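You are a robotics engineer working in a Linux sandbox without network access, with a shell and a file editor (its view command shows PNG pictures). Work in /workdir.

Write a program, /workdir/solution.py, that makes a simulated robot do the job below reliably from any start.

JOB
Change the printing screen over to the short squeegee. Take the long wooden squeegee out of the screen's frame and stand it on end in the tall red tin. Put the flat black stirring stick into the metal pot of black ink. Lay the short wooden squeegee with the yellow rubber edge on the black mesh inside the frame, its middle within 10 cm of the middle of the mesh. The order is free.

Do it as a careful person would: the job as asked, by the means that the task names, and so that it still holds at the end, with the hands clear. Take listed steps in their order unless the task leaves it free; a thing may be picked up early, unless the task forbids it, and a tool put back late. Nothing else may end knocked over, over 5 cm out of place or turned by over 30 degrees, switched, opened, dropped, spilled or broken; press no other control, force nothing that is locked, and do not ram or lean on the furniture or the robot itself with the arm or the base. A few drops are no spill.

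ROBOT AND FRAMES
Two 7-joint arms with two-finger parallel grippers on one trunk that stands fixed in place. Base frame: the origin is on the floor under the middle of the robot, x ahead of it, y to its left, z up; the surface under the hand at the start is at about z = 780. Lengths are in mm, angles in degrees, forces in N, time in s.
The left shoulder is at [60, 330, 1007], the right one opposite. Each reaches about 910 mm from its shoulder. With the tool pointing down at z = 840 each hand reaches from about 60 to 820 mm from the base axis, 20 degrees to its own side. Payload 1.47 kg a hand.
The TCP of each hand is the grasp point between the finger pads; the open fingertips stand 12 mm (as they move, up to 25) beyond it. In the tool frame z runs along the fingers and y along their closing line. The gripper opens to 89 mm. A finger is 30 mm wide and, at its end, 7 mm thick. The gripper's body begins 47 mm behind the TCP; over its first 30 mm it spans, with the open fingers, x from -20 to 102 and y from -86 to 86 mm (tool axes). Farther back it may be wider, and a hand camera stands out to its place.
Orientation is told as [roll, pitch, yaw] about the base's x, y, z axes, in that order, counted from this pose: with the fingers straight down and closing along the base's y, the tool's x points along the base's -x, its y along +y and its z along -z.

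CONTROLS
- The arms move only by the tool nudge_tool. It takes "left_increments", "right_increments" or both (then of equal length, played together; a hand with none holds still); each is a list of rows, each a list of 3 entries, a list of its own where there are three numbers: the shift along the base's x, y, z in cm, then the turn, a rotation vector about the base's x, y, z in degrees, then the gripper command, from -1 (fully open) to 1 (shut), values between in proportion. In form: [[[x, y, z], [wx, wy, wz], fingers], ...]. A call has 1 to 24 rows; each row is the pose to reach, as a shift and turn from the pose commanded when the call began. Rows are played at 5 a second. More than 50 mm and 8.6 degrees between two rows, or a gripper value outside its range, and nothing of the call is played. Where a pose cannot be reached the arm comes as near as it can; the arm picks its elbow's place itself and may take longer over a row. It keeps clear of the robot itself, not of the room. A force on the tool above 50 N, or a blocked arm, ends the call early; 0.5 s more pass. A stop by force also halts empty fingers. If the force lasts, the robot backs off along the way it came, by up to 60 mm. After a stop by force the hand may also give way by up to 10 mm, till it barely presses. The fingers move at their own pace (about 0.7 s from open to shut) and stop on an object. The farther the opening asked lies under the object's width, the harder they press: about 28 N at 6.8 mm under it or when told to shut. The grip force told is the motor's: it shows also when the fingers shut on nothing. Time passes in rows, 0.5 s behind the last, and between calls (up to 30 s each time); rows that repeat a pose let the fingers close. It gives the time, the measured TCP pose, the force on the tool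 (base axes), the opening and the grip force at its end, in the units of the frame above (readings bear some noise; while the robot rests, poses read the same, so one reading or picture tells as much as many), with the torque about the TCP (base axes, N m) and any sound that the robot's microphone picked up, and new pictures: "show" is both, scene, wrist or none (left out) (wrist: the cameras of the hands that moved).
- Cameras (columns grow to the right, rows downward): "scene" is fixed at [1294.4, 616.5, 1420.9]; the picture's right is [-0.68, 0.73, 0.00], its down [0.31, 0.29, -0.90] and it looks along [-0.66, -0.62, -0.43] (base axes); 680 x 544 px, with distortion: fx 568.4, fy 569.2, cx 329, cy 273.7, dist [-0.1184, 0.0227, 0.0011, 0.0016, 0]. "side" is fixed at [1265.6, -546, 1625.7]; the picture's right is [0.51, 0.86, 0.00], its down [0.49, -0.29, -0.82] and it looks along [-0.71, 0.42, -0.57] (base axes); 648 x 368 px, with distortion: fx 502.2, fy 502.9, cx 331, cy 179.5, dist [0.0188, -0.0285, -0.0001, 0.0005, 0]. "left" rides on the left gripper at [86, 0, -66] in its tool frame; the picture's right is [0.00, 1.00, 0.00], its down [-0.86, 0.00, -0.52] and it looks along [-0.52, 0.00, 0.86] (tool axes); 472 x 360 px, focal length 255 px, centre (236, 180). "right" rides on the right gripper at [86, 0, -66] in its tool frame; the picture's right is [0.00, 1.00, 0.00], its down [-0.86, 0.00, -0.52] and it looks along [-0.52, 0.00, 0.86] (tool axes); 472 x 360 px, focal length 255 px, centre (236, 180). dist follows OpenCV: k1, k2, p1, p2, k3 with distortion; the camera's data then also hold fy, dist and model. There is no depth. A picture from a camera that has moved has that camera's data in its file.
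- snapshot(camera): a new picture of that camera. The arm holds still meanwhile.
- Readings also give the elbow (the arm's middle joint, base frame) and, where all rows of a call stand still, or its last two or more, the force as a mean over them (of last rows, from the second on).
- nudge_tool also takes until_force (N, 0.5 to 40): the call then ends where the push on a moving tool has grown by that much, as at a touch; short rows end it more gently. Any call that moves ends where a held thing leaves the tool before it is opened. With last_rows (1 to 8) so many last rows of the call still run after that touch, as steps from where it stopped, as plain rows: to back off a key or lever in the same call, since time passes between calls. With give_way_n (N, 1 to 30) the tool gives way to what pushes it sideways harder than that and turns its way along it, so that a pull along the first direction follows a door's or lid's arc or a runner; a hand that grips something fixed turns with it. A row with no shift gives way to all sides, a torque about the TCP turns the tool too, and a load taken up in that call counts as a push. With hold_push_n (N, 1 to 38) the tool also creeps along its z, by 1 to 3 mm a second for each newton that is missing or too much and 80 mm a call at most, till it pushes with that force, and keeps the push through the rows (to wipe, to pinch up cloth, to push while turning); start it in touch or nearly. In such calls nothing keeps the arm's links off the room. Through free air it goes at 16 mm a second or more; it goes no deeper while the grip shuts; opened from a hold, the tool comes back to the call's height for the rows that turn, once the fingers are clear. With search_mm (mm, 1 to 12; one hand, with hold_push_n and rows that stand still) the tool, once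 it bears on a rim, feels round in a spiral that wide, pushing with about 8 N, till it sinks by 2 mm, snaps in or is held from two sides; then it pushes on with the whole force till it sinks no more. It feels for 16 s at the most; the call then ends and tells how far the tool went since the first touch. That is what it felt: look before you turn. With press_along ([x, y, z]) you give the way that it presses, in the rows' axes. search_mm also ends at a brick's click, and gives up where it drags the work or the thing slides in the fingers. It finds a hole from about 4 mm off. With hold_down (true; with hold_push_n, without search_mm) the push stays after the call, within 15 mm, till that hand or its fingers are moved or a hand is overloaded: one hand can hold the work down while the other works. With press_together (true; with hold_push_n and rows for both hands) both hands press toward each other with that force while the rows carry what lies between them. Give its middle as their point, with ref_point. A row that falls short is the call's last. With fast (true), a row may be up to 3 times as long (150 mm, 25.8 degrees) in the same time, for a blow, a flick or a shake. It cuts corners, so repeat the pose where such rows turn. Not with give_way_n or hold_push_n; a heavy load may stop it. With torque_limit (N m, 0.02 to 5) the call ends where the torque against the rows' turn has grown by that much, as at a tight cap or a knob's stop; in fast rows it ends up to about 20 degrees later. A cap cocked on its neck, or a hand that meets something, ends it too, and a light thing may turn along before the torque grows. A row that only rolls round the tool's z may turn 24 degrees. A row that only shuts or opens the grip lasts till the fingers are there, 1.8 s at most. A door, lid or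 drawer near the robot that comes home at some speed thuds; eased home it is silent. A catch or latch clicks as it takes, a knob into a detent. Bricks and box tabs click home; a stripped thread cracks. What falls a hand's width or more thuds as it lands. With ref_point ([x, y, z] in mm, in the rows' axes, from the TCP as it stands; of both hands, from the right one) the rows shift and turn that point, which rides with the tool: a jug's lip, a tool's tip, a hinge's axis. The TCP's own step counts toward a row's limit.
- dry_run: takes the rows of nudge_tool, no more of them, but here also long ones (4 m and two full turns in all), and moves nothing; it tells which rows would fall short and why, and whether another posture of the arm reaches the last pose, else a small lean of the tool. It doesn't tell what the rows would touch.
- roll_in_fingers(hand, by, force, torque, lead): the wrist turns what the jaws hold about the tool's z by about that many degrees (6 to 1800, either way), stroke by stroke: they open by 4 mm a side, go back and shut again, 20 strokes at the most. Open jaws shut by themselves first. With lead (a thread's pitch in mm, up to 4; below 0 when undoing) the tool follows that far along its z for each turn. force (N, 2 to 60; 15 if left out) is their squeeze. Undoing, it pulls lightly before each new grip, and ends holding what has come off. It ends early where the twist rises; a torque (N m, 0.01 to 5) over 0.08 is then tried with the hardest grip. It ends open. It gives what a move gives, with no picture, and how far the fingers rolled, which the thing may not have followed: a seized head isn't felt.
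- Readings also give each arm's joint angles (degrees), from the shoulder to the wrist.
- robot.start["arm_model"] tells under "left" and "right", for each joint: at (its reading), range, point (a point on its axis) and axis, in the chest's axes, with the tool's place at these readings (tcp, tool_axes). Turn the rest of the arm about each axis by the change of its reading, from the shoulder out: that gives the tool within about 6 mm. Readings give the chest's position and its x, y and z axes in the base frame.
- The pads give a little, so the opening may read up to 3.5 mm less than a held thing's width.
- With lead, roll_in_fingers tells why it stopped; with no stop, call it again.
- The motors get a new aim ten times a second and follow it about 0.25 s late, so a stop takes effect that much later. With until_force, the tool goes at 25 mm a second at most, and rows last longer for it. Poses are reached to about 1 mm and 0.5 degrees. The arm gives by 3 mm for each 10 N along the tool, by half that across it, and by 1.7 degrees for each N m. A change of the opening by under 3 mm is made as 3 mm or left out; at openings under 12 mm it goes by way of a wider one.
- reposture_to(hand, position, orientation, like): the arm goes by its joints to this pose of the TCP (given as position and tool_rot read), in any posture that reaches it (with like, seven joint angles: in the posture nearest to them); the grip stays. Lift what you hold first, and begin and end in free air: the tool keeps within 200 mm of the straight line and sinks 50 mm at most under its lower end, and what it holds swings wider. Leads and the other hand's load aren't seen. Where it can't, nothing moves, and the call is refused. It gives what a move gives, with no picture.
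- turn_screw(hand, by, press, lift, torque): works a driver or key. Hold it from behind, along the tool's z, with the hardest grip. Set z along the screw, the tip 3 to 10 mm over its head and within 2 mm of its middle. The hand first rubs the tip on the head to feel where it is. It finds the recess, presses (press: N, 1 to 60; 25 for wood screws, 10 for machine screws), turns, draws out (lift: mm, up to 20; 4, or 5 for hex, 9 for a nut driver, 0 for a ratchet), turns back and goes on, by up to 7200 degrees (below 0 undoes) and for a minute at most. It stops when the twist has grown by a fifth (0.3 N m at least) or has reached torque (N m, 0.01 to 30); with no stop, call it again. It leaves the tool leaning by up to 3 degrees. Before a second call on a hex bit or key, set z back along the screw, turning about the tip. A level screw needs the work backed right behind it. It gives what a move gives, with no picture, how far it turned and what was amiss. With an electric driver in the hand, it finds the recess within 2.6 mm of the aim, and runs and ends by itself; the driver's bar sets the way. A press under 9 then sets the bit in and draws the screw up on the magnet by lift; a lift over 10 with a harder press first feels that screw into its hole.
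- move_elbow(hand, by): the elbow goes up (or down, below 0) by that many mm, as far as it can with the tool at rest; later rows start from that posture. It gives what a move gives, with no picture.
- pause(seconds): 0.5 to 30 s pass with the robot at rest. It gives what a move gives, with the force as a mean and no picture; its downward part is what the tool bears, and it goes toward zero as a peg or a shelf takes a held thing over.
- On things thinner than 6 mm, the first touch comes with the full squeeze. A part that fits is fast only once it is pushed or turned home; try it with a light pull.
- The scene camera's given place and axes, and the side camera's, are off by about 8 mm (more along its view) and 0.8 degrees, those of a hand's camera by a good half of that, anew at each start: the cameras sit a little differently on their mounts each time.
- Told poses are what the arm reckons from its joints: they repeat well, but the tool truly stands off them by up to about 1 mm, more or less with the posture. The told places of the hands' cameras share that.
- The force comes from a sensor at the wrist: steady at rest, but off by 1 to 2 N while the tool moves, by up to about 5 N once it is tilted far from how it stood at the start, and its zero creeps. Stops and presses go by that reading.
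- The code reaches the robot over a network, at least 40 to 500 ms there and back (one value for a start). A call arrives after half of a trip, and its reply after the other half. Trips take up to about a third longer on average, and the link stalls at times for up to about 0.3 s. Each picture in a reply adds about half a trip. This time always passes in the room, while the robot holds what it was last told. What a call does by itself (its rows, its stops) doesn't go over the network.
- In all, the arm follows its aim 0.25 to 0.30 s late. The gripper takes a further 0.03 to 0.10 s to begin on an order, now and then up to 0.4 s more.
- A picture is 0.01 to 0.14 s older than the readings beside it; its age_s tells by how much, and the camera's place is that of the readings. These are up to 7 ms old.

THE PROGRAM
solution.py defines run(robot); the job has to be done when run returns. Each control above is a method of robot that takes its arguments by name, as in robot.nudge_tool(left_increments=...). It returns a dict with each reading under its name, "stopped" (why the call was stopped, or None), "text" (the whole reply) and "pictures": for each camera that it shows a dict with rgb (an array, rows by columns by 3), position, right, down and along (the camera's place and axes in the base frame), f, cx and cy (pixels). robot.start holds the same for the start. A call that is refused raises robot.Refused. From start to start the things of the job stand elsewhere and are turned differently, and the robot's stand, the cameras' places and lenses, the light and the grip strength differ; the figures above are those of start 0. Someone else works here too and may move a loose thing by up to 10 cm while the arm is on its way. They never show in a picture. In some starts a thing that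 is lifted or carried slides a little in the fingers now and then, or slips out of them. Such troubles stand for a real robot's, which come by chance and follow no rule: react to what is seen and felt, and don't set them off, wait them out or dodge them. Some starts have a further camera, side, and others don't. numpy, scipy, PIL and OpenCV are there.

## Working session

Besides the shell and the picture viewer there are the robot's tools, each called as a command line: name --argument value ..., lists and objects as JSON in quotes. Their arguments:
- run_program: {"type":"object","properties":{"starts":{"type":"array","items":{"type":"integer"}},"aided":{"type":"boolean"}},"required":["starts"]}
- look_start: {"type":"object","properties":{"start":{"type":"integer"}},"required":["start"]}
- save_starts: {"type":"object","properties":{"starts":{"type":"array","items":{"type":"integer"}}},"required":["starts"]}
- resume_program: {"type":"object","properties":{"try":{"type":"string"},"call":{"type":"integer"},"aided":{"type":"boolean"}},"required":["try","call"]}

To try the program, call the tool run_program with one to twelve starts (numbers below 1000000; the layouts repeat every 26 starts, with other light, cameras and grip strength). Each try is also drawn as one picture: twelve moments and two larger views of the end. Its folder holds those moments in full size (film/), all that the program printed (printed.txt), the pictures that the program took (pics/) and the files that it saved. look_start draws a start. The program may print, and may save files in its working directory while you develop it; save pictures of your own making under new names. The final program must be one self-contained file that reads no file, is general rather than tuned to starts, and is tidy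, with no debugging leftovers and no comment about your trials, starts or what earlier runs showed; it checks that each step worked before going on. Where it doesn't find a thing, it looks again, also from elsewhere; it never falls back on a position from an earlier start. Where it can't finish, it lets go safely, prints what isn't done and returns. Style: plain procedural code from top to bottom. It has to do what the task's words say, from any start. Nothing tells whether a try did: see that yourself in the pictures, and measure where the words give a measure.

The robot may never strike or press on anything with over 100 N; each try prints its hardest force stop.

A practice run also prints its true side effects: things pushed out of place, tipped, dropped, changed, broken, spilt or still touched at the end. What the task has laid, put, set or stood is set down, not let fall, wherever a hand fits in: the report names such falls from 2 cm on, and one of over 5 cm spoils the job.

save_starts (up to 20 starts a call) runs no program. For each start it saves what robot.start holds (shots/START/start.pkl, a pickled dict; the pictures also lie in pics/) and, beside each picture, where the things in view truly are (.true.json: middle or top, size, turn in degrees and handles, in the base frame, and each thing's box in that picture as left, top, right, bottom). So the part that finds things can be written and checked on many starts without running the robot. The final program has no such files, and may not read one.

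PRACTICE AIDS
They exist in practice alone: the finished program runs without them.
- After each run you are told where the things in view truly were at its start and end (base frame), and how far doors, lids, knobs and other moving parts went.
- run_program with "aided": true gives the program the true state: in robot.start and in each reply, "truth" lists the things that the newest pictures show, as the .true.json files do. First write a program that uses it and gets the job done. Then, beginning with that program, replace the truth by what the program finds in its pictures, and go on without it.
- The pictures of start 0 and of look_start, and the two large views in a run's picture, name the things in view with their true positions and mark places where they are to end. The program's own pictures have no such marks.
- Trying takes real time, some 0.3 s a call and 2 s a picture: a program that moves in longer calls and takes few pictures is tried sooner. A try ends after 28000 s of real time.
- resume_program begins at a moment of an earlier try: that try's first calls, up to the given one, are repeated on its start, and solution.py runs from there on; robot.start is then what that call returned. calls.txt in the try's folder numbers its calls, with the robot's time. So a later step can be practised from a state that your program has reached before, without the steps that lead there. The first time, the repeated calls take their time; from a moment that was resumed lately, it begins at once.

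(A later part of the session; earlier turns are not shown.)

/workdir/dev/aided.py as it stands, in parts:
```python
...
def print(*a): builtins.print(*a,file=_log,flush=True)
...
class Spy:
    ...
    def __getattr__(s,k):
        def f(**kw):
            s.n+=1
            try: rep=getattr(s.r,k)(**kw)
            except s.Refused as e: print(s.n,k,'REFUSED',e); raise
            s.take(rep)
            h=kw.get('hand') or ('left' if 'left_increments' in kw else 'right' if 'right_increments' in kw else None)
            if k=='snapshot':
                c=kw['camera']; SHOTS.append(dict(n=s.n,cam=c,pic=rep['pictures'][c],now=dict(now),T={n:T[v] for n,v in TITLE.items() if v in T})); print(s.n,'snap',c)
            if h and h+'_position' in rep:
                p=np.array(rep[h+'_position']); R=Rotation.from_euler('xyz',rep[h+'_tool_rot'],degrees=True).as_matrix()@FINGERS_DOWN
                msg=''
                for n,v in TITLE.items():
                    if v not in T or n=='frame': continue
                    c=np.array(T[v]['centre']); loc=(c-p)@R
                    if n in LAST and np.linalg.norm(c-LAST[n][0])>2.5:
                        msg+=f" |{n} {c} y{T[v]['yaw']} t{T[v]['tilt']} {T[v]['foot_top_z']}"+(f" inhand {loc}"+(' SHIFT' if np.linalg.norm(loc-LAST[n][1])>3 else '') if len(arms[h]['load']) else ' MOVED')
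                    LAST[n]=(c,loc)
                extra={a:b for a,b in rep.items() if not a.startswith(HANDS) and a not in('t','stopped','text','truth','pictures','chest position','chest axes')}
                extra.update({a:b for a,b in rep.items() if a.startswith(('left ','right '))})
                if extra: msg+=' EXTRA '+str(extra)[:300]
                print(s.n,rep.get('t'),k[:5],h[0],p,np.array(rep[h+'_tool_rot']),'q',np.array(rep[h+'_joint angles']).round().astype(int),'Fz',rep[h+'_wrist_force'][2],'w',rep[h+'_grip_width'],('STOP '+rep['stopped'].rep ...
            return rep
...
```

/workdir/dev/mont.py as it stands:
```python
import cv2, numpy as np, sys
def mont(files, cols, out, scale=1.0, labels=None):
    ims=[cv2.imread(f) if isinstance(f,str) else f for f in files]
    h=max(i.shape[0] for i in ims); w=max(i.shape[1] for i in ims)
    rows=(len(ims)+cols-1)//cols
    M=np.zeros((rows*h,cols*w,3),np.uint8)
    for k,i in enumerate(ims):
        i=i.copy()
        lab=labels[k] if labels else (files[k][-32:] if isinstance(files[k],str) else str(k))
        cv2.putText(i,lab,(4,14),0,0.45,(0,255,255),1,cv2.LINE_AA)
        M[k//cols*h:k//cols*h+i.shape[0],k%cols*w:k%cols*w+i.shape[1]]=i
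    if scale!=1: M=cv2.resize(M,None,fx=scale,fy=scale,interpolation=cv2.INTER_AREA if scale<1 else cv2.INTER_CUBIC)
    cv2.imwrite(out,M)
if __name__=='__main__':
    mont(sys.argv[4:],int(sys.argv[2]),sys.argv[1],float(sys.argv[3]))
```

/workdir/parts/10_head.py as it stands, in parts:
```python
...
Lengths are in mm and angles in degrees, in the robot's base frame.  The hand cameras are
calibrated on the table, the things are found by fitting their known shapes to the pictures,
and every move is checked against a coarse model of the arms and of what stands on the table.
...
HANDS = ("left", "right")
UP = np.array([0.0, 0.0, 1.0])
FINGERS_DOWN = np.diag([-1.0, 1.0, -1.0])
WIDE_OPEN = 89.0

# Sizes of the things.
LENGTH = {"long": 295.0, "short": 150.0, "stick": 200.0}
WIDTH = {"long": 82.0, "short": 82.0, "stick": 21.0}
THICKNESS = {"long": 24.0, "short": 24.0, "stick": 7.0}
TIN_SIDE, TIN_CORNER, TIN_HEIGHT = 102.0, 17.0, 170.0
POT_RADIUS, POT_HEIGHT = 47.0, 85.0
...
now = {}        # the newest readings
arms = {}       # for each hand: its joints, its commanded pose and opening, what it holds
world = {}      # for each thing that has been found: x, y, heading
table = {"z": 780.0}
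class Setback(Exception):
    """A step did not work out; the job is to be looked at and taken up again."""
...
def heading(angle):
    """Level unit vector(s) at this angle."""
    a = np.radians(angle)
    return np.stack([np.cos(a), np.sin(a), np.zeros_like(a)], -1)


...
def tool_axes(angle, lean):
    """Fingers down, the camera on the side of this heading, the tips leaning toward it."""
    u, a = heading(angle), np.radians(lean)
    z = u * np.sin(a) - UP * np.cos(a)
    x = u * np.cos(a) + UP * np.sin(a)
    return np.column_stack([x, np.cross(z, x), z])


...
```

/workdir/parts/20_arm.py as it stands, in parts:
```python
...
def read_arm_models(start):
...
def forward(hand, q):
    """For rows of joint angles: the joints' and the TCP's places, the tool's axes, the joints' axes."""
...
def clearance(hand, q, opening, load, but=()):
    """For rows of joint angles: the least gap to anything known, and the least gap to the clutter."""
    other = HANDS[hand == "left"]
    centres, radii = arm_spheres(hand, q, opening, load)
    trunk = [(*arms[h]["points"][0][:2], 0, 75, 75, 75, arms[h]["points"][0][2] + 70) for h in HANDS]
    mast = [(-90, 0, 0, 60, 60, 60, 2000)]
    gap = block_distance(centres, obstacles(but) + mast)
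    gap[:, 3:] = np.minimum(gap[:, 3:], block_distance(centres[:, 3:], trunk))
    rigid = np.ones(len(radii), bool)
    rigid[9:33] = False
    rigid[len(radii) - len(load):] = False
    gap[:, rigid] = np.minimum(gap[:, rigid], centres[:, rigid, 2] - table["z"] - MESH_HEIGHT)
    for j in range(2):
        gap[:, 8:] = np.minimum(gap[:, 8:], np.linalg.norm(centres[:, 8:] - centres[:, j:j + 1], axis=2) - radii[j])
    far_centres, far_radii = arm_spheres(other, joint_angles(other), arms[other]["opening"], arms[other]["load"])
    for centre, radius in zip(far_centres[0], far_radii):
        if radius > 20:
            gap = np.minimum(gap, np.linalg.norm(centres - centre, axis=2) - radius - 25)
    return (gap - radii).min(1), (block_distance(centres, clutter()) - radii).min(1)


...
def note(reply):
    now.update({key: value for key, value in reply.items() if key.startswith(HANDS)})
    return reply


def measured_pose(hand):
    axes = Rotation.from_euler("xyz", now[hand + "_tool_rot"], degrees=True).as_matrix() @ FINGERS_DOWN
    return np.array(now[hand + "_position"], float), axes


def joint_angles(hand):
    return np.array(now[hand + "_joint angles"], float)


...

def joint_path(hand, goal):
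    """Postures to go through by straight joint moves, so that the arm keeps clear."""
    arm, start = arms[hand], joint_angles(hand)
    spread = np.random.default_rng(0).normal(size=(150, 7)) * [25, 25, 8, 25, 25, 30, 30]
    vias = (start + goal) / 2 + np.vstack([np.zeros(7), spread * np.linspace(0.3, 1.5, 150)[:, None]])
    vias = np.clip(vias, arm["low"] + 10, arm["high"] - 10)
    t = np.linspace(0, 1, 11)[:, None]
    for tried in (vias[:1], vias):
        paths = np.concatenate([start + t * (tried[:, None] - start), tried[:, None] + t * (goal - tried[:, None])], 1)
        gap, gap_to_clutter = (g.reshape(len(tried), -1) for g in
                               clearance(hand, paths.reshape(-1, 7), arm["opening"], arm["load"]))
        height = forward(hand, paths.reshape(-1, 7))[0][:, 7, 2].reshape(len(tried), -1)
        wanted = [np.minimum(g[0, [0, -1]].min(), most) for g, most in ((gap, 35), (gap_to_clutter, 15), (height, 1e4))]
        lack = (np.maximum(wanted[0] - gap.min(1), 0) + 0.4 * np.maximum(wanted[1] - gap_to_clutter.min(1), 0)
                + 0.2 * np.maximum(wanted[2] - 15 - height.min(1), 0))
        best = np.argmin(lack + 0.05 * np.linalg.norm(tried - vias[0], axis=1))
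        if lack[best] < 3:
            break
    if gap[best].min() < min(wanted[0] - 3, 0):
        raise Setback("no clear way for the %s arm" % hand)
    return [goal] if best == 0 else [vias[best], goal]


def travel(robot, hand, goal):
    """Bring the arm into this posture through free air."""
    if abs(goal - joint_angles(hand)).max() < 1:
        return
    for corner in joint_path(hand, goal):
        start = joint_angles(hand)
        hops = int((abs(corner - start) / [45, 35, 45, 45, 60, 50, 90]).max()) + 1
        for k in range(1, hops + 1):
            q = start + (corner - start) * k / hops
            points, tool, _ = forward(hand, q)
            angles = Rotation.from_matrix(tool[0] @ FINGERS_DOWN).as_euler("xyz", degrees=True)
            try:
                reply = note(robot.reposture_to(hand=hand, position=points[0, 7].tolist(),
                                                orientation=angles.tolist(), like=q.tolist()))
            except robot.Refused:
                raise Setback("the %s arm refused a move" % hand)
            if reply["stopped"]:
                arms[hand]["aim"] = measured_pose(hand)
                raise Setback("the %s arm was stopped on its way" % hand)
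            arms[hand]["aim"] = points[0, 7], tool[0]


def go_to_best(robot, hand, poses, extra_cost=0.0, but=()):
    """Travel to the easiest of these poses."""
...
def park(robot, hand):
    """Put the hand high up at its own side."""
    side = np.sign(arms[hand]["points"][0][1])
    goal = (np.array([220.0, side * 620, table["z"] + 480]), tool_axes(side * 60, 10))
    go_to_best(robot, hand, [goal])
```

```bash
cd /workdir && for s in 0 1 2 3 5 6 7 10; do echo "== $s"; sed 's/ EXTRA.*//' runs/009_start$s/log.txt | grep -E "SHIFT|MOVED|JOB|SETBACK" | sed -E 's/ q \[[^]]*\]//; s/ +/ /g' | cut -c1-210 | grep -vE "\|long .*MOVED" | head -14; done | head -90
```

```text
== 0
JOB long
20 34.4 nudge r [ 633.9 130. 1032.8] [ 0.4 36.2 -89.4] Fz -1.2 w 81.9 |long [634. 184. 922.] y-91.0 t90 [786.0, 1057.0] inhand [-21.9 -0.2 121.3] SHIFT
21 36.1 nudge r [ 633.6 96.4 1069.6] [ 0.3 36.1 -89.5] Fz -2.2 w 81.9 |long [634. 143. 954.] y-91.0 t90 [815.0, 1094.0] inhand [-30.5 0.2 120.9] SHIFT
24 38.8 repos r [ 578.8 -17.6 1334.3] [ 3.9 48.7 -104. ] Fz -3.2 w 81.9 |long [ 596. 17. 1214.] y-116.0 t93 [1069.0, 1360.0] inhand [-65.5 1. 108.1] SHIFT
25 40.9 repos r [ 411.2 -118.9 1524.6] [ 6.4 62.9 -113.7] Fz -3.2 w 81.9 |long [ 444. -73. 1412.] y-125.0 t93 [1272.0, 1551.0] inhand [-75.1 0.3 101.1] SHIFT
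26 43.0 repos r [ 173.4 -165.2 1610.7] [ 10.3 75.8 -117.1] Fz -3.6 w 81.9 |long [ 197. -143. 1490.] y-140.0 t93 [1341.0, 1638.0] inhand [-109.5 0.1 60.2] SHIFT
27 44.8 repos r [ 445.6 -361.5 1256. ] [ -0.2 11.7 -136.1] Fz -2.8 w 81.9 |long [ 379. -425. 1171.] y44.0 t90 [1068.0, 1274.0] inhand [-107.3 -0.2 64.6] SHIFT
30 49.2 nudge r [ 436.8 -366.7 1248.3] [ 0.2 60.2 -135.7] Fz -3.6 w 81.9 |long [ 441. -362. 1123.] y74.0 t90 [975.0, 1270.0] inhand [-105.6 -0.7 67.7] SHIFT
JOB short
JOB stick
82 130.7 nudge r [440.3 288.3 935.8] [ 0. -12.1 119.9] Fz 0.3 w 19.5 STOP row 16 (right hand): touch |stick [454. 265. 862.] y-60.0 t50 [784.0, 941.0] inhand [41.9 -0.3 66.5] SHIFT
83 132.7 nudge r [441. 287.8 936. ] [ 0.1 -12.1 119.9] Fz 0.5 w 46.3 |stick [452. 269. 859.] y-60.0 t46 [784.0, 933.0] MOVED
== 1
JOB long
20 32.9 nudge r [ 584.6 29.6 1033.5] [ 0.2 36.3 -90. ] Fz -1.0 w 82.0 |long [585. 84. 922.] y-91.0 t90 [786.0, 1058.0] inhand [-22.2 -0. 122.1] SHIFT
21 34.6 nudge r [ 583.5 -3. 1069.9] [ 0. 36.1 -90. ] Fz -3.3 w 82.0 |long [584. 48. 956.] y-91.0 t90 [819.0, 1094.0] inhand [-25.9 0.5 122.1] SHIFT
24 37.5 repos r [ 452. -172.9 1260.7] [ -11.1 33.4 -110.1] Fz -2.8 w 82.0 |long [ 445. -127. 1145.] y-83.0 t81 [999.0, 1291.0] inhand [-29.7 1. 121.1] SHIFT
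JOB short
JOB stick
85 131.4 nudge l [464.8 198.5 952.6] [ 0.1 -12.2 30.1] Fz -0.9 w 45.6 |stick [437. 186. 860.] y-145.0 t46 [786.0, 935.0] MOVED
== 2
JOB long
20 33.0 nudge r [ 634.5 30.1 1033.2] [ 0.1 36.1 -90. ] Fz -2.6 w 81.9 |long [635. 83. 922.] y-91.0 t90 [786.0, 1058.0] inhand [-22.8 0.3 121. ] SHIFT
21 34.7 nudge r [ 634.7 -3.8 1070.8] [ 0.1 36.1 -90. ] Fz -2.9 w 81.9 |long [635. 43. 956.] y-91.0 t90 [816.0, 1095.0] inhand [-29.8 0.1 120.3] SHIFT
24 37.7 repos r [ 530.1 -225.1 1257.3] [ -17.9 32. -131.7] Fz -2.5 w 81.9 |long [ 516. -189. 1139.] y-71.0 t75 [986.0, 1291.0] inhand [-47.8 0.8 114.9] SHIFT
JOB short
JOB stick
67 104.1 nudge l [372.1 195.3 850.1] [ 0.1 29.9 85.3] Fz -0.1 w 35.9 |stick [356. 150. 784.] y-95.0 t0 [780.0, 787.0] MOVED
SETBACK the black ink stirrer has been moved
69 106.0 nudge l [372. 195.8 950.3] [-0.2 29.9 84.8] Fz -0.1 w 35.9 |stick [343. 184. 783.] y-95.0 t0 [780.0, 787.0] MOVED
JOB stick
93 143.2 nudge l [512.5 68.1 935.3] [ -0.1 -22.4 0.1] Fz -0.4 w 19.5 STOP row 16 (left hand): touch |stick [487. 68. 863.] y180.0 t50 [784.0, 941.0] inhand [51.1 0. 57.1] SHIFT
94 144.9 nudge l [512.6 68.1 935.4] [ -0.2 -21.9 0.2] Fz -0.4 w 45.6 |stick [491. 68. 859.] y180.0 t46 [784.0, 934.0] MOVED
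== 3
JOB long
20 37.0 nudge r [ 583.7 30.1 1033.5] [ 0. 35.9 -90.2] Fz -3.2 w 82.1 |long [584. 118. 950.] y-91.0 t91 [850.0, 1050.0] inhand [ 22.2 -0. 119.2] SHIFT
24 43.0 repos r [ 394.5 -103.6 1367.1] [ 17.6 24.6 -73. ] Fz -2.6 w 82.1 |long [ 425. -82. 1247.] y-138.0 t106 [1094.0, 1400.0] inhand [-39.3 -0.7 119.5] SHIFT
25 45.5 repos r [ 367.2 -301.9 1254.3] [ 0.1 -14.8 -124.1] Fz -2.6 w 82.1 |long [ 332. -355. 1147.] y56.0 t90 [1012.0, 1283.0] inhand [-34.2 0.4 120. ] SHIFT
JOB short
JOB stick
80 140.5 nudge l [434.1 170.4 921.3] [ 0. -52. 60.2] Fz 0.3 w 20.7 STOP row 15 (left hand): touch |stick [424. 153. 862.] y-120.0 t48 [785.0, 939.0] inhand [59.1 0.1 20.7] SHIFT
81 142.4 nudge l [434. 169.9 921.7] [ 0. -52.1 60.1] Fz 0.6 w 45.5 |stick [428. 154. 860.] y-124.0 t46 [786.0, 934.0] MOVED
== 5
JOB long
20 37.6 nudge r [ 633.9 30.4 1032.3] [ -0.2 36. -90.2] Fz -3.4 w 81.9 |long [634. 86. 922.] y-90.0 t90 [787.0, 1056.0] inhand [-19.9 0.3 121.9] SHIFT
24 42.5 repos r [ 590.7 -173. 1277.7] [ 10.3 33.5 -95.9] Fz -3.8 w 81.9 |long [ 618. -132. 1164.] y-121.0 t99 [1020.0, 1308.0] inhand [-26.4 1.3 121.1] SHIFT
25 44.0 repos r [ 434.3 -300.4 1424.7] [ 20.7 29.3 -106.5] Fz -3.5 w 81.9 |long [ 484. -285. 1312.] y-159.0 t108 [1163.0, 1461.0] inhand [-30. 0.7 120.5] SHIFT
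JOB short
JOB stick
81 137.5 nudge r [425.8 186.3 922.1] [ -0.1 -52.1 135.1] Fz -0.5 w 45.5 |stick [438. 174. 859.] y-45.0 t46 [784.0, 933.0] MOVED
== 6
JOB long
SETBACK the long squeegee is not in the hand
JOB long
36 63.5 nudge r [ 581. 79.1 1032.4] [ 0.1 35.9 -92.2] Fz -2.2 w 81.8 |long [583. 133. 922.] y-93.0 t90 [786.0, 1057.0] inhand [-21. -0.3 121.1] SHIFT
37 65.6 nudge r [ 579.9 45.8 1069.7] [ 0.1 35.8 -92.3] Fz -3.0 w 81.8 |long [581. 93. 955.] y-93.0 t90 [816.0, 1095.0] inhand [-28.8 -1. 120.6] SHIFT
40 69.3 repos r [ 517.7 -127.3 1221.9] [ 2.8 26.2 -90.8] Fz -3.1 w 81.8 |long [ 523. -107. 1099.] y-105.0 t93 [950.0, 1247.0] inhand [-36. -0.8 119.4] SHIFT
41 71.0 repos r [ 356.4 -289.9 1324.8] [ 0.9 15.3 -100.3] Fz -2.8 w 81.8 |long [ 356. -298. 1197.] y100.0 t91 [1049.0, 1345.0] inhand [-41.5 -0.8 121.2] SHIFT
JOB short
JOB stick
99 172.3 nudge l [396.8 356.6 911.6] [ 0.1 -52.2 60. ] Fz 0.0 w 21.4 STOP row 14 (left hand): touch |stick [391. 347. 863.] y-120.0 t48 [786.0, 939.0] inhand [45.3 0.2 20.9] SHIFT
100 174.4 nudge l [396.9 356.4 911.6] [ 0.2 -52.2 59.9] Fz 0.2 w 46.5 |stick [396. 346. 859.] y-124.0 t47 [784.0, 935.0] MOVED
== 7
JOB long
19 32.3 nudge r [ 583.9 -20.3 1033.1] [ 0.1 35.9 -90. ] Fz -2.7 w 82.0 |long [584. 37. 923.] y-90.0 t90 [789.0, 1056.0] inhand [-18.1 -0.1 122.8] SHIFT
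24 37.4 repos r [ 385.2 -228.7 1396.3] [ 17.2 35.7 -105.2] Fz -3.3 w 82.0 |long [ 432. -193. 1286.] y-140.0 t104 [1144.0, 1429.0] inhand [-26.4 -0.3 122.2] SHIFT
JOB short
JOB stick
80 116.7 nudge r [419.7 196.8 936.8] [ 0. -21.9 -30.2] Fz 0.5 w 46.4 |stick [403. 208. 859.] y152.0 t46 [784.0, 933.0] MOVED
== 10
JOB long
20 34.5 nudge r [ 682.8 -19.2 1032.7] [ -0.1 36.3 -89.8] Fz -2.9 w 82.0 |long [683. 41. 925.] y-90.0 t90 [794.0, 1056.0] inhand [-15.2 0.6 122.4] SHIFT
21 36.1 nudge r [ 683.3 -53.1 1070.4] [ -0.1 36.3 -89.8] Fz -2.9 w 82.0 |long [683. 4. 961.] y-90.0 t90 [828.0, 1094.0] inhand [-18.7 0.1 122. ] SHIFT
JOB short
JOB stick
82 129.6 nudge l [559.6 296.7 937.1] [ 0.1 -12.2 44.9] Fz 0.3 w 19.6 STOP row 16 (left hand): touch |stick [540. 277. 863.] y-135.0 t50 [784.0, 941.0] inhand [42.8 -0.2 66.6] SHIFT
83 131.5 nudge l [559.5 297. 936.9] [ 0.1 -12.2 45. ] Fz 0.2 w 46.4 |stick [542. 280. 859.] y-135.0 t46 [784.0, 934.0] MOVED
```

```bash
cd /workdir && python3 - <<'E'
import pickle,sys,cv2
sys.path.insert(0,'dev')
from mont import mont
S=pickle.load(open('runs/009_start5/shots.pkl','rb'))
print(len(S))
ims=[s['pic']['rgb'][...,::-1].copy() for s in S]
k=[0,1,2,3,6,7,8,9,10,11,12,13]
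mont([ims[i] for i in k if i<len(ims)],4,'pics/a.png',1.0,[str(i) for i in k])
E
```

```text
15
```

View /workdir/pics/a.png

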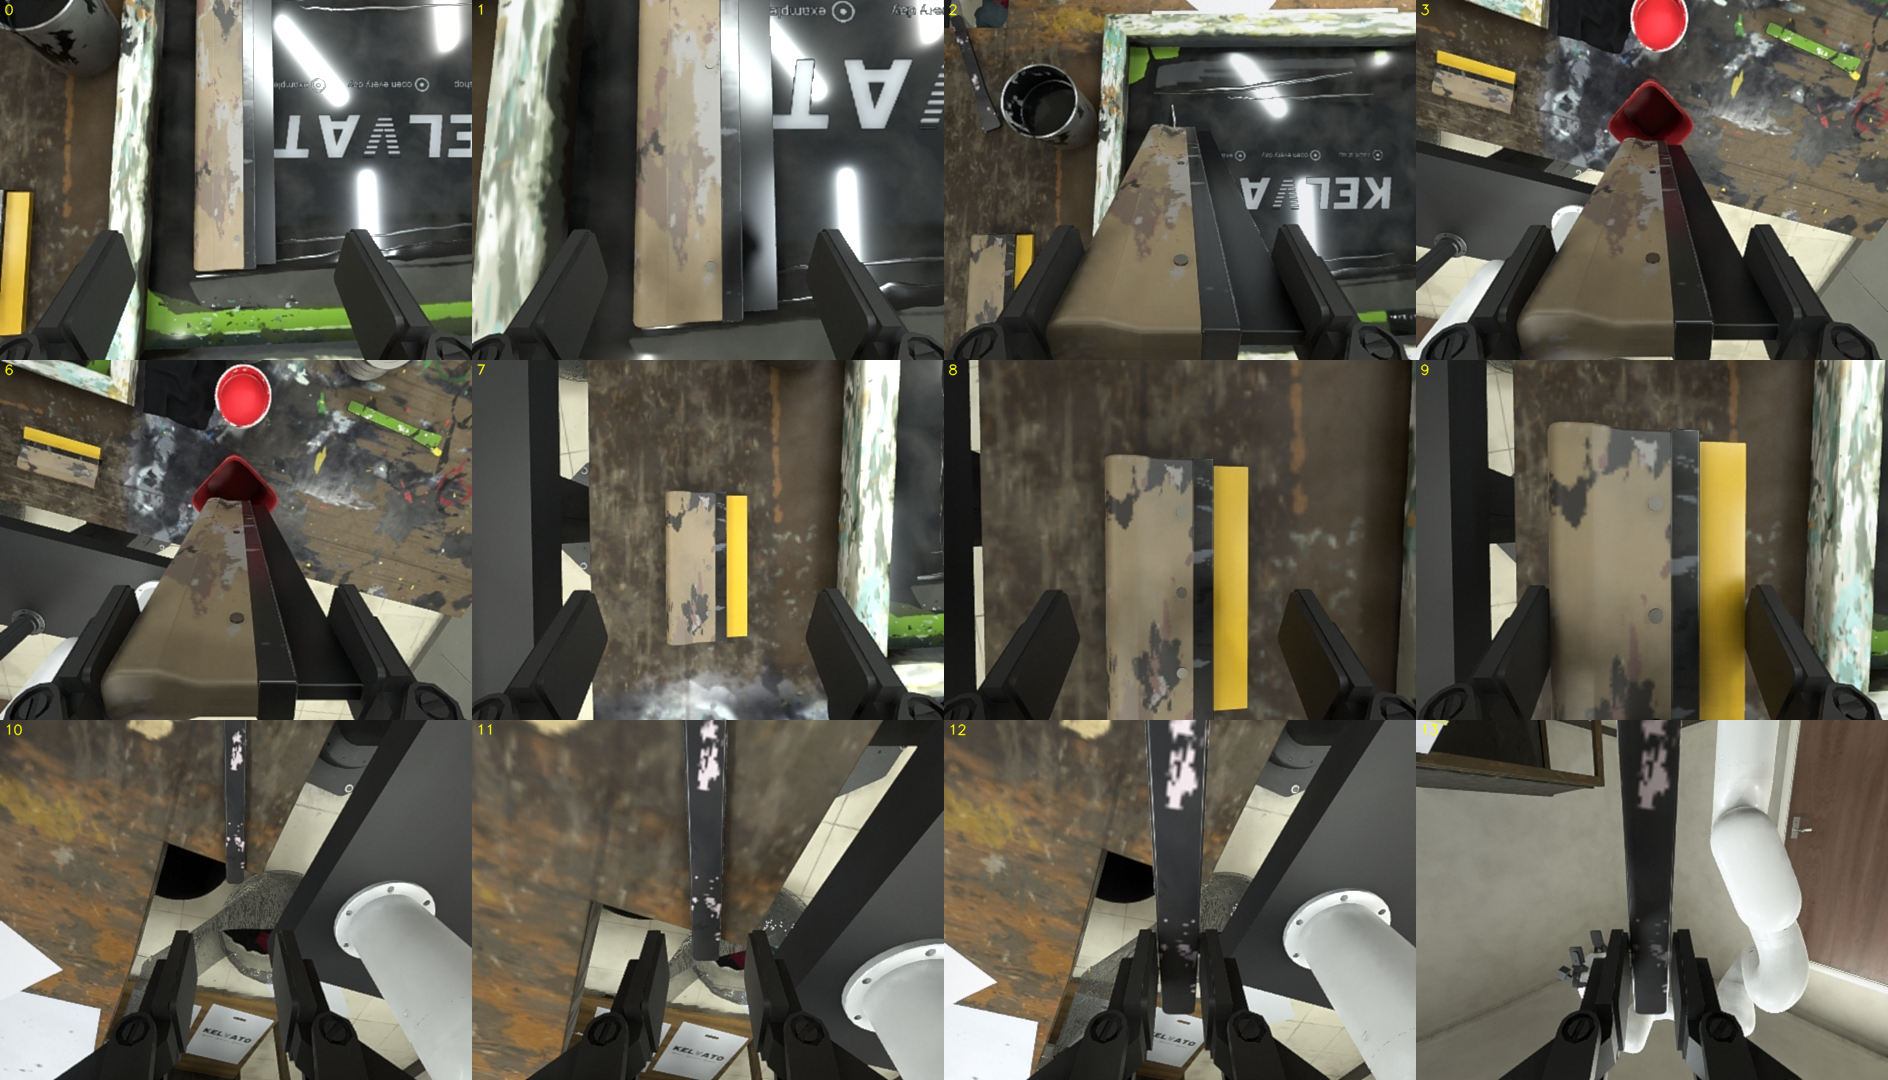

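```bash
cd /workdir && python3 - <<'E'
import re
s=open('parts/20_arm.py').read()
old=s[s.index('def joint_path'):s.index('def travel')]
new='''def joint_path(hand, goal):
    """Postures to go through by straight joint moves, so that the arm keeps clear and its load upright."""
    arm, start = arms[hand], joint_angles(hand)
    direct, t = (start + goal) / 2, np.linspace(0, 1, 11)[:, None]
    via, chance = direct, np.random.default_rng(0)
    for count, spread in ((0, 0), (120, 1.2), (70, 0.5), (70, 0.25)):
        steps = chance.normal(size=(count, 7)) * [25, 25, 8, 25, 25, 30, 30] * np.linspace(0.2, 1, count)[:, None]
        vias = np.clip(via + np.vstack([np.zeros(7), steps * spread]), arm["low"] + 5, arm["high"] - 5)
        q = np.concatenate([start + t * (vias[:, None] - start), vias[:, None] + t * (goal - vias[:, None])], 1)
        points, tool, _ = forward(hand, q.reshape(-1, 7))
        gaps = (*clearance(hand, q.reshape(-1, 7), arm["opening"], arm["load"]), points[:, 7, 2])
        gap, gap_to_clutter, height = (g.reshape(len(vias), -1) for g in gaps)
        wanted = [min(*g[0, [0, -1]], most) for g, most in ((gap, 35), (gap_to_clutter, 15), (height, 1e4))]
        lack = (np.maximum(wanted[0] - gap.min(1), 0) + 0.4 * np.maximum(wanted[1] - gap_to_clutter.min(1), 0)
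                + 0.2 * np.maximum(wanted[2] - 15 - height.min(1), 0))
        if len(arm["load"]):
            up = tool[:, 2].reshape(len(vias), -1, 3)
            even = np.linspace(up[0, 0], up[0, -1], up.shape[1])
            lack += 30 * np.maximum(np.linalg.norm(up - even, axis=2).max(1) - 0.25, 0)
            lack += 0.05 * np.maximum(height.max(1) - height[0, [0, -1]].max() - 30, 0)
        best = np.argmin(lack + 0.03 * np.linalg.norm(vias - direct, axis=1))
        via = vias[best]
        if count == 0 and lack[best] < 3:
            return [goal]
    if gap[best].min() < min(wanted[0] - 3, 0):
        raise Setback("no clear way for the %s arm" % hand)
    return [via, goal]


'''
s=s.replace(old,new)
s=s.replace('trunk = [(*arms[h]["points"][0][:2], 0, 75, 75, 75, arms[h]["points"][0][2] + 70) for h in HANDS]',
 'trunk = [(*arms[h]["points"][0][:2], 0, r, r, r, arms[h]["points"][0][2] + r) for h, r in ((hand, 75), (other, 105))]')
open('parts/20_arm.py','w').write(s)
E
cat > parts/30_see.py <<'E'

# ---------------------------------------------------------------- pictures

def camera_pose(view, mount=None):
    """Place and axes (right, down, along) of a picture's camera, with the hand's calibration."""
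    mount = arms[view["hand"]]["mount"] if mount is None else mount
    return (view["position"] + view["axes"] @ mount[:3],
            view["axes"] @ Rotation.from_rotvec(mount[3:], degrees=True).as_matrix())


def project(view, points):
    """Column, row and depth of points in a picture."""
    position, axes = camera_pose(view)
    local = (points - position) @ axes
    depth = np.maximum(local[..., 2], 1e-3)
    return local[..., :2] / depth[..., None] * view["f"] + view["centre"], depth


def take_view(robot, hand):
    picture = robot.snapshot(camera=hand)["pictures"][hand]
    return make_view(hand, picture)


def make_view(hand, picture):
    return {"hand": hand, "rgb": picture["rgb"], "position": np.array(picture["position"], float),
            "axes": Rotation.from_matrix(np.column_stack([picture[k] for k in ("right", "down", "along")])).as_matrix(),
            "f": picture["f"], "centre": np.array([picture["cx"], picture["cy"]], float)}


def look_pose(target, angle, slant, distance):
    """Tool pose whose camera sees the target from this distance, looking `slant` off the vertical toward the heading."""
    axes = tool_axes(angle, slant + CAMERA_TILT)
    sight = heading(angle) * np.sin(np.radians(slant)) - UP * np.cos(np.radians(slant))
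    return target - distance * sight - axes @ CAMERA_PLACE, axes


def survey(robot):
    views = []
    for hand in HANDS:
        park(robot, HANDS[hand == "left"])
        side = np.sign(arms[hand]["points"][0][1])
        for x, y, angle, slant, distance in SURVEY:
            target = np.array([x, side * y, table["z"]])
            go_to_best(robot, hand, [look_pose(target, side * (angle + off), slant, distance) for off in (0, -20, 20)],
                       [0, 5, 5])
            views.append(take_view(robot, hand))
    return views
E
python3 - <<'E'
s=open('/workdir/parts/10_head.py').read()
s=s.replace('''WIDE_OPEN = 89.0
''','''WIDE_OPEN = 89.0
CAMERA_PLACE, CAMERA_TILT = np.array([86.0, 0.0, -66.0]), 31.0

# First looks of the left hand (the right one mirrors them): x, y, heading, slant, distance.
SURVEY = [(420, 400, 0, 5, 470), (400, 300, 70, -15, 490), (380, 150, -30, -25, 520), (420, 50, -90, 10, 450),
          (450, 0, -10, 5, 460), (760, 0, -25, 22, 560)]
''')
open('/workdir/parts/10_head.py','w').write(s)
E
cat > dev/t_survey.py <<'E'
import pickle,sys,numpy as np,time
np.set_printoptions(suppress=True,precision=1,linewidth=200)
exec(''.join(open(f'/workdir/parts/{p}.py').read() for p in ('10_head','20_arm','30_see')))
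st=pickle.load(open('/workdir/shots/0/start.pkl','rb')); note(st); read_arm_models(st)
class R:
    class Refused(Exception): pass
    def reposture_to(s,hand,position,orientation,like):
        print('  hop',hand,np.array(position),np.array(like).round())
        return {hand+'_position':position,hand+'_tool_rot':orientation,hand+'_joint angles':like,'stopped':None}
    def snapshot(s,camera): print('snap'); return {'pictures':{camera:st['pictures'][camera]}}
t=time.time(); survey(R()); print(time.time()-t)
E
python3 dev/t_survey.py
```

```text
  hop right [ 443.7 -296.8 1213.5] [  3. -14.   2.  92.   0. 100. -95.]
  hop right [ 376.9 -498.5 1238.2] [-29. -20.   1.  93.   0. 100. -48.]
  hop right [ 220. -620. 1260.] [-61. -25.  -0.  94.   0. 101.  -1.]
  hop left [ 353.5  292.8 1154.2] [ 23. -48. -13. 129.  -2.  81. -80.]
  hop left [ 348.3  400.  1144.3] [-14. -63.  -5. 147.   7.  62. -18.]
snap
  hop left [ 379.2  382.5 1156.8] [ -4. -44.  -2. 128.  -4.  76.  28.]
  hop left [ 421.3  358.6 1166.2] [  5. -24.   1. 110. -15.  90.  75.]
snap
  hop left [ 502.2   79.4 1176.7] [30.  5.  0. 78.  0. 91. -0.]
snap
  hop left [ 456.4  119.2 1143.3] [ 18.  -9.  -1. 101.  21.  85. -47.]
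  hop left [ 420.   149.7 1116.9] [  6. -23.  -1. 124.  41.  78. -94.]
snap
  hop left [ 438.2  144.8 1124.5] [ 26. -27.  -2. 124.   5.  63. -22.]
  hop left [ 380.2   12.3 1134.3] [ 54. -25.   1. 126. -30.  56.  57.]
snap
  hop left [ 570.7   88.3 1190.8] [ 25. -16.   0. 122.  -1.  20.   1.]
snap
  hop left [ 516.4  478.1 1219.5] [-18. -20.  -0. 108.  -0.  61.  -0.]
  hop left [ 220.  620. 1260.] [-61. -25.  -0.  94.  -0. 101.  -1.]
  hop right [ 306.5 -519.9 1211.6] [-37. -44.  -2. 120.   3.  82. -10.]
  hop right [ 348.3 -400.  1144.3] [-14. -63.  -5. 147.   7.  62. -19.]
snap
  hop right [ 379.3 -382.4 1156.8] [ -4. -44.  -2. 128.  -4.  76.  28.]
  hop right [ 421.3 -358.6 1166.2] [  5. -24.   1. 110. -15.  90.  75.]
snap
  hop right [ 502.2  -79.4 1176.7] [30.  5.  0. 78.  0. 91. -0.]
snap
  hop right [ 456.4 -119.3 1143.3] [ 18.  -9.  -1. 101.  21.  85. -47.]
  hop right [ 420.  -149.7 1116.9] [  6. -23.  -1. 124.  41.  78. -94.]
snap
  hop right [ 438.2 -144.8 1124.5] [ 26. -27.  -2. 124.   5.  63. -22.]
  hop right [ 380.2  -12.3 1134.3] [ 54. -25.   1. 126. -30.  56.  57.]
snap
  hop right [ 570.7  -88.3 1190.8] [ 25. -16.   0. 122.  -1.  20.   1.]
snap
0.7057061195373535
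```

```bash
cd /workdir && python3 - <<'E'
s=open('dev/aided.py').read()
s=s.replace("""                extra.update({a:b for a,b in rep.items() if a.startswith(('left ','right '))})
""","""                extra.update({a:b for a,b in rep.items() if a.startswith(('left ','right '))})
                extra={a:b for a,b in extra.items() if 'joints allow' not in a+str(b)}
""")
open('dev/aided.py','w').write(s)
E
cat > dev/run_survey.py <<'E'
def run(robot):
    robot=Spy(robot)
    note(robot.start); read_arm_models(robot.start)
    survey(robot)
    park(robot,'right')
    pickle.dump(dict(shots=SHOTS,start=robot.start),open('shots.pkl','wb'))
E
cat parts/10_head.py parts/20_arm.py parts/30_see.py dev/aided.py dev/run_survey.py > solution.py
```

```text
(no output)
```

run_program --starts '[0,1,2,3,4,5,6,7,8,9,10,12]' --aided true

```text
start 0: the program ran to its end; ended at 57 s after 39 calls; force stops 0; side effects: none; picture: runs/010_start0/film.png
truly, at the start (base frame, mm): long squeegee middle [634.0, 148.0, 796.0], turned -90.0 degrees; red tool tin middle [439.0, -365.0, 865.0], turned -91.0 degrees; black ink stirrer middle [407.0, 129.0, 783.0], turned 6.0 degrees; black ink pot middle [467.0, 242.0, 823.0], turned 32.0 degrees; short squeegee middle [374.0, 5.0, 790.0], turned -90.0 degrees; screen mesh top [810.0, 148.0, 786.0], turned -90.0 degrees
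truly, at the end (base frame, mm): long squeegee middle [634.0, 148.0, 796.0], turned -90.0 degrees; red tool tin middle [439.0, -365.0, 865.0], turned -91.0 degrees; black ink stirrer middle [407.0, 129.0, 783.0], turned 6.0 degrees; black ink pot middle [467.0, 242.0, 823.0], turned 32.0 degrees; short squeegee middle [374.0, 5.0, 790.0], turned -90.0 degrees; screen mesh top [810.0, 148.0, 786.0], turned -90.0 degrees

start 1: the program ran to its end; ended at 55 s after 39 calls; force stops 0; side effects: none; picture: runs/010_start1/film.png
truly, at the start (base frame, mm): long squeegee middle [584.0, 48.0, 796.0], turned -90.0 degrees; red tool tin middle [246.0, -400.0, 865.0], turned 7.0 degrees; black ink stirrer middle [310.0, 100.0, 783.0], turned -90.0 degrees; black ink pot middle [411.0, 167.0, 823.0], turned 89.0 degrees; short squeegee middle [324.0, -95.0, 790.0], turned -90.0 degrees; screen mesh top [760.0, 48.0, 786.0], turned -90.0 degrees
truly, at the end (base frame, mm): long squeegee middle [584.0, 48.0, 796.0], turned -90.0 degrees; red tool tin middle [246.0, -400.0, 865.0], turned 7.0 degrees; black ink stirrer middle [310.0, 100.0, 783.0], turned -90.0 degrees; black ink pot middle [411.0, 167.0, 823.0], turned 89.0 degrees; short squeegee middle [324.0, -95.0, 790.0], turned -90.0 degrees; screen mesh top [760.0, 48.0, 786.0], turned -90.0 degrees
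truly, parts that move: printing screen turns from 0 (shut) to 100 (open) degrees: -0 at the start, -0 to -0 on the way, -0 at the end

start 2: the program ran to its end; ended at 58 s after 39 calls; force stops 0; side effects: none; picture: runs/010_start2/film.png
truly, at the start (base frame, mm): long squeegee middle [634.0, 48.0, 796.0], turned -90.0 degrees; red tool tin middle [308.0, -467.0, 865.0], turned 151.0 degrees; black ink stirrer middle [366.0, 123.0, 783.0], turned -95.0 degrees; black ink pot middle [460.0, 68.0, 823.0], turned 94.0 degrees; short squeegee middle [374.0, -95.0, 790.0], turned -90.0 degrees; screen mesh top [810.0, 48.0, 786.0], turned -90.0 degrees
truly, at the end (base frame, mm): long squeegee middle [634.0, 48.0, 796.0], turned -90.0 degrees; red tool tin middle [308.0, -467.0, 865.0], turned 151.0 degrees; black ink stirrer middle [366.0, 123.0, 783.0], turned -95.0 degrees; black ink pot middle [460.0, 68.0, 823.0], turned 94.0 degrees; short squeegee middle [374.0, -95.0, 790.0], turned -90.0 degrees; screen mesh top [810.0, 48.0, 786.0], turned -90.0 degrees

start 3: the program ran to its end; ended at 63 s after 39 calls; force stops 0; side effects: none; picture: runs/010_start3/film.png
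truly, at the start (base frame, mm): long squeegee middle [584.0, 48.0, 796.0], turned -90.0 degrees; red tool tin middle [362.0, -310.0, 865.0], turned -169.0 degrees; black ink stirrer middle [412.0, -51.0, 783.0], turned -89.0 degrees; black ink pot middle [410.0, 129.0, 823.0], turned -54.0 degrees; short squeegee middle [324.0, -95.0, 790.0], turned -90.0 degrees; screen mesh top [760.0, 48.0, 786.0], turned -90.0 degrees; black rag middle [534.0, -300.0, 789.0], its own corners [[465.0, -353.0, 780.0], [600.0, -358.0, 780.0], [606.0, -234.0, 780.0], [452.0, -236.0, 784.0]], 74% lying open
truly, at the end (base frame, mm): long squeegee middle [584.0, 48.0, 796.0], turned -90.0 degrees; red tool tin middle [362.0, -310.0, 865.0], turned -169.0 degrees; black ink stirrer middle [412.0, -51.0, 783.0], turned -89.0 degrees; black ink pot middle [410.0, 129.0, 823.0], turned -54.0 degrees; short squeegee middle [324.0, -95.0, 790.0], turned -90.0 degrees; screen mesh top [760.0, 48.0, 786.0], turned -90.0 degrees
truly, parts that move: printing screen turns from 0 (shut) to 100 (open) degrees: -0 at the start, -0 to -0 on the way, -0 at the end

start 4: the program ran to its end; ended at 61 s after 39 calls; force stops 0; side effects: none; picture: runs/010_start4/film.png
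truly, at the start (base frame, mm): long squeegee middle [634.0, 48.0, 796.0], turned -90.0 degrees; red tool tin middle [335.0, -418.0, 865.0], turned -140.0 degrees; black ink stirrer middle [380.0, 135.0, 783.0], turned -9.0 degrees; black ink pot middle [430.0, 289.0, 823.0], turned -105.0 degrees; short squeegee middle [374.0, -95.0, 790.0], turned -90.0 degrees; screen mesh top [810.0, 48.0, 786.0], turned -90.0 degrees
truly, at the end (base frame, mm): long squeegee middle [634.0, 48.0, 796.0], turned -90.0 degrees; red tool tin middle [335.0, -418.0, 865.0], turned -140.0 degrees; black ink stirrer middle [380.0, 135.0, 783.0], turned -9.0 degrees; black ink pot middle [430.0, 289.0, 823.0], turned -105.0 degrees; short squeegee middle [374.0, -95.0, 790.0], turned -90.0 degrees; screen mesh top [810.0, 48.0, 786.0], turned -90.0 degrees

start 5: the program ran to its end; ended at 62 s after 39 calls; force stops 0; side effects: none; picture: runs/010_start5/film.png
truly, at the start (base frame, mm): long squeegee middle [634.0, 48.0, 796.0], turned -90.0 degrees; red tool tin middle [419.0, -443.0, 865.0], turned 151.0 degrees; black ink stirrer middle [309.0, 232.0, 783.0], turned -69.0 degrees; black ink pot middle [460.0, 152.0, 823.0], turned 43.0 degrees; short squeegee middle [374.0, -95.0, 790.0], turned -90.0 degrees; screen mesh top [810.0, 48.0, 786.0], turned -90.0 degrees
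truly, at the end (base frame, mm): long squeegee middle [634.0, 48.0, 796.0], turned -90.0 degrees; red tool tin middle [419.0, -443.0, 865.0], turned 151.0 degrees; black ink stirrer middle [309.0, 232.0, 783.0], turned -69.0 degrees; black ink pot middle [460.0, 152.0, 823.0], turned 43.0 degrees; short squeegee middle [374.0, -95.0, 790.0], turned -90.0 degrees; screen mesh top [810.0, 48.0, 786.0], turned -90.0 degrees

start 6: the program ran to its end; ended at 66 s after 39 calls; force stops 0; side effects: none; picture: runs/010_start6/film.png
truly, at the start (base frame, mm): long squeegee middle [584.0, 98.0, 796.0], turned -90.0 degrees; red tool tin middle [366.0, -408.0, 865.0], turned 12.0 degrees; black ink stirrer middle [232.0, 71.0, 783.0], turned -85.0 degrees; black ink pot middle [378.0, 323.0, 823.0], turned -47.0 degrees; short squeegee middle [324.0, -45.0, 790.0], turned -90.0 degrees; screen mesh top [760.0, 98.0, 786.0], turned -90.0 degrees
truly, at the end (base frame, mm): long squeegee middle [584.0, 98.0, 796.0], turned -90.0 degrees; red tool tin middle [366.0, -408.0, 865.0], turned 12.0 degrees; black ink stirrer middle [232.0, 71.0, 783.0], turned -85.0 degrees; black ink pot middle [378.0, 323.0, 823.0], turned -47.0 degrees; short squeegee middle [324.0, -45.0, 790.0], turned -90.0 degrees; screen mesh top [760.0, 98.0, 786.0], turned -90.0 degrees
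truly, parts that move: printing screen turns from 0 (shut) to 100 (open) degrees: -0 at the start, -0 to -0 on the way, -0 at the end

start 7: the program ran to its end; ended at 54 s after 39 calls; force stops 0; side effects: none; picture: runs/010_start7/film.png
truly, at the start (base frame, mm): long squeegee middle [584.0, -2.0, 796.0], turned -90.0 degrees; red tool tin middle [253.0, -436.0, 865.0], turned 125.0 degrees; black ink stirrer middle [349.0, 131.0, 783.0], turned -171.0 degrees; black ink pot middle [375.0, 223.0, 823.0], turned -91.0 degrees; short squeegee middle [324.0, -145.0, 790.0], turned -90.0 degrees; screen mesh top [760.0, -2.0, 786.0], turned -90.0 degrees
truly, at the end (base frame, mm): long squeegee middle [584.0, -2.0, 796.0], turned -90.0 degrees; red tool tin middle [253.0, -436.0, 865.0], turned 125.0 degrees; black ink stirrer middle [349.0, 131.0, 783.0], turned -171.0 degrees; black ink pot middle [375.0, 223.0, 823.0], turned -91.0 degrees; short squeegee middle [324.0, -145.0, 790.0], turned -90.0 degrees; screen mesh top [760.0, -2.0, 786.0], turned -90.0 degrees
truly, parts that move: printing screen turns from 0 (shut) to 100 (open) degrees: -0 at the start, -0 to -0 on the way, -0 at the end

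start 8: the program ran to its end; ended at 56 s after 39 calls; force stops 0; side effects: none; picture: runs/010_start8/film.png
truly, at the start (base frame, mm): long squeegee middle [634.0, 48.0, 796.0], turned -90.0 degrees; red tool tin middle [354.0, -381.0, 865.0], turned -100.0 degrees; black ink stirrer middle [483.0, -52.0, 783.0], turned 81.0 degrees; black ink pot middle [460.0, 163.0, 823.0], turned 124.0 degrees; short squeegee middle [374.0, -95.0, 790.0], turned -90.0 degrees; screen mesh top [810.0, 48.0, 786.0], turned -90.0 degrees
truly, at the end (base frame, mm): long squeegee middle [634.0, 48.0, 796.0], turned -90.0 degrees; red tool tin middle [354.0, -381.0, 865.0], turned -100.0 degrees; black ink stirrer middle [483.0, -52.0, 783.0], turned 81.0 degrees; black ink pot middle [460.0, 163.0, 823.0], turned 124.0 degrees; short squeegee middle [374.0, -95.0, 790.0], turned -90.0 degrees; screen mesh top [810.0, 48.0, 786.0], turned -90.0 degrees

start 9: the program ran to its end; ended at 65 s after 39 calls; force stops 0; side effects: none; picture: runs/010_start9/film.png
truly, at the start (base frame, mm): long squeegee middle [634.0, 48.0, 796.0], turned -90.0 degrees; red tool tin middle [363.0, -402.0, 865.0], turned -25.0 degrees; black ink stirrer middle [268.0, 195.0, 783.0], turned -85.0 degrees; black ink pot middle [457.0, 310.0, 823.0], turned 66.0 degrees; short squeegee middle [374.0, -95.0, 790.0], turned -90.0 degrees; screen mesh top [810.0, 48.0, 786.0], turned -90.0 degrees
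truly, at the end (base frame, mm): long squeegee middle [634.0, 48.0, 796.0], turned -90.0 degrees; red tool tin middle [363.0, -402.0, 865.0], turned -25.0 degrees; black ink stirrer middle [268.0, 195.0, 783.0], turned -85.0 degrees; black ink pot middle [457.0, 310.0, 823.0], turned 66.0 degrees; short squeegee middle [374.0, -95.0, 790.0], turned -90.0 degrees; screen mesh top [810.0, 48.0, 786.0], turned -90.0 degrees

start 10: the program ran to its end; ended at 56 s after 39 calls; force stops 0; side effects: none; picture: runs/010_start10/film.png
truly, at the start (base frame, mm): long squeegee middle [684.0, -2.0, 796.0], turned -90.0 degrees; red tool tin middle [473.0, -436.0, 865.0], turned -141.0 degrees; black ink stirrer middle [320.0, 17.0, 783.0], turned -92.0 degrees; black ink pot middle [520.0, 258.0, 823.0], turned 151.0 degrees; short squeegee middle [424.0, -145.0, 790.0], turned -90.0 degrees; screen mesh top [860.0, -2.0, 786.0], turned -90.0 degrees
truly, at the end (base frame, mm): long squeegee middle [684.0, -2.0, 796.0], turned -90.0 degrees; red tool tin middle [473.0, -436.0, 865.0], turned -141.0 degrees; black ink stirrer middle [320.0, 17.0, 783.0], turned -92.0 degrees; black ink pot middle [520.0, 258.0, 823.0], turned 151.0 degrees; short squeegee middle [424.0, -145.0, 790.0], turned -90.0 degrees; screen mesh top [860.0, -2.0, 786.0], turned -90.0 degrees

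start 12: the program ran to its end; ended at 53 s after 39 calls; force stops 0; side effects: none; picture: runs/010_start12/film.png
truly, at the start (base frame, mm): long squeegee middle [634.0, -2.0, 796.0], turned -90.0 degrees; red tool tin middle [408.0, -426.0, 865.0], turned -25.0 degrees; black ink stirrer middle [470.0, -159.0, 783.0], turned 76.0 degrees; black ink pot middle [473.0, 141.0, 823.0], turned -60.0 degrees; short squeegee middle [374.0, -145.0, 790.0], turned -90.0 degrees; screen mesh top [810.0, -2.0, 786.0], turned -90.0 degrees
truly, at the end (base frame, mm): long squeegee middle [634.0, -2.0, 796.0], turned -90.0 degrees; red tool tin middle [408.0, -426.0, 865.0], turned -25.0 degrees; black ink stirrer middle [470.0, -159.0, 783.0], turned 76.0 degrees; black ink pot middle [473.0, 141.0, 823.0], turned -60.0 degrees; short squeegee middle [374.0, -145.0, 790.0], turned -90.0 degrees; screen mesh top [810.0, -2.0, 786.0], turned -90.0 degrees
```

```bash
cd /workdir && cat > dev/lib.py <<'E'
import pickle,sys,numpy as np,time,json,glob,cv2
sys.path.insert(0,'/workdir/dev')
from mont import mont
np.set_printoptions(suppress=True,precision=1,linewidth=200)
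import os
exec(''.join(open(p).read() for p in sorted(glob.glob('/workdir/parts/[1-5]*.py'))))
TT={"long":"long squeegee","short":"short squeegee","stick":"black ink stirrer","tin":"red tool tin","pot":"black ink pot","frame":"screen mesh"}
def load(run):
    D=pickle.load(open(f'/workdir/runs/{run}/shots.pkl','rb'))
    world.clear(); now.clear(); table['z']=780.
    note(D['start']); read_arm_models(D['start'])
    V=[]
    for s in D['shots']:
        now.update(s['now']); 
        for h in HANDS: arms[h]['load']=s.get('load',{}).get(h,np.zeros((0,4)))
        v=make_view(s['cam'],s['pic']); v['T']=s['T']; v['n']=s['n']; v['now']=s['now']; V.append(v)
    return V
def truth(v,n):
    t=v['T'][n]
    if n=='frame': return np.array([t['top'][0]+4,t['top'][1],-1.5])
    return np.array([*t['centre'][:2],t['yaw']])
RUNS=[f'010_start{k}' for k in (0,1,2,3,4,5,6,7,8,9,10,12)]
E
python3 - <<'E'
exec(open('/workdir/dev/lib.py').read())
V=load('010_start12')
mont([v['rgb'][...,::-1].copy() for v in V],4,'/workdir/pics/a.png')
E
```

```text
(no output)
```

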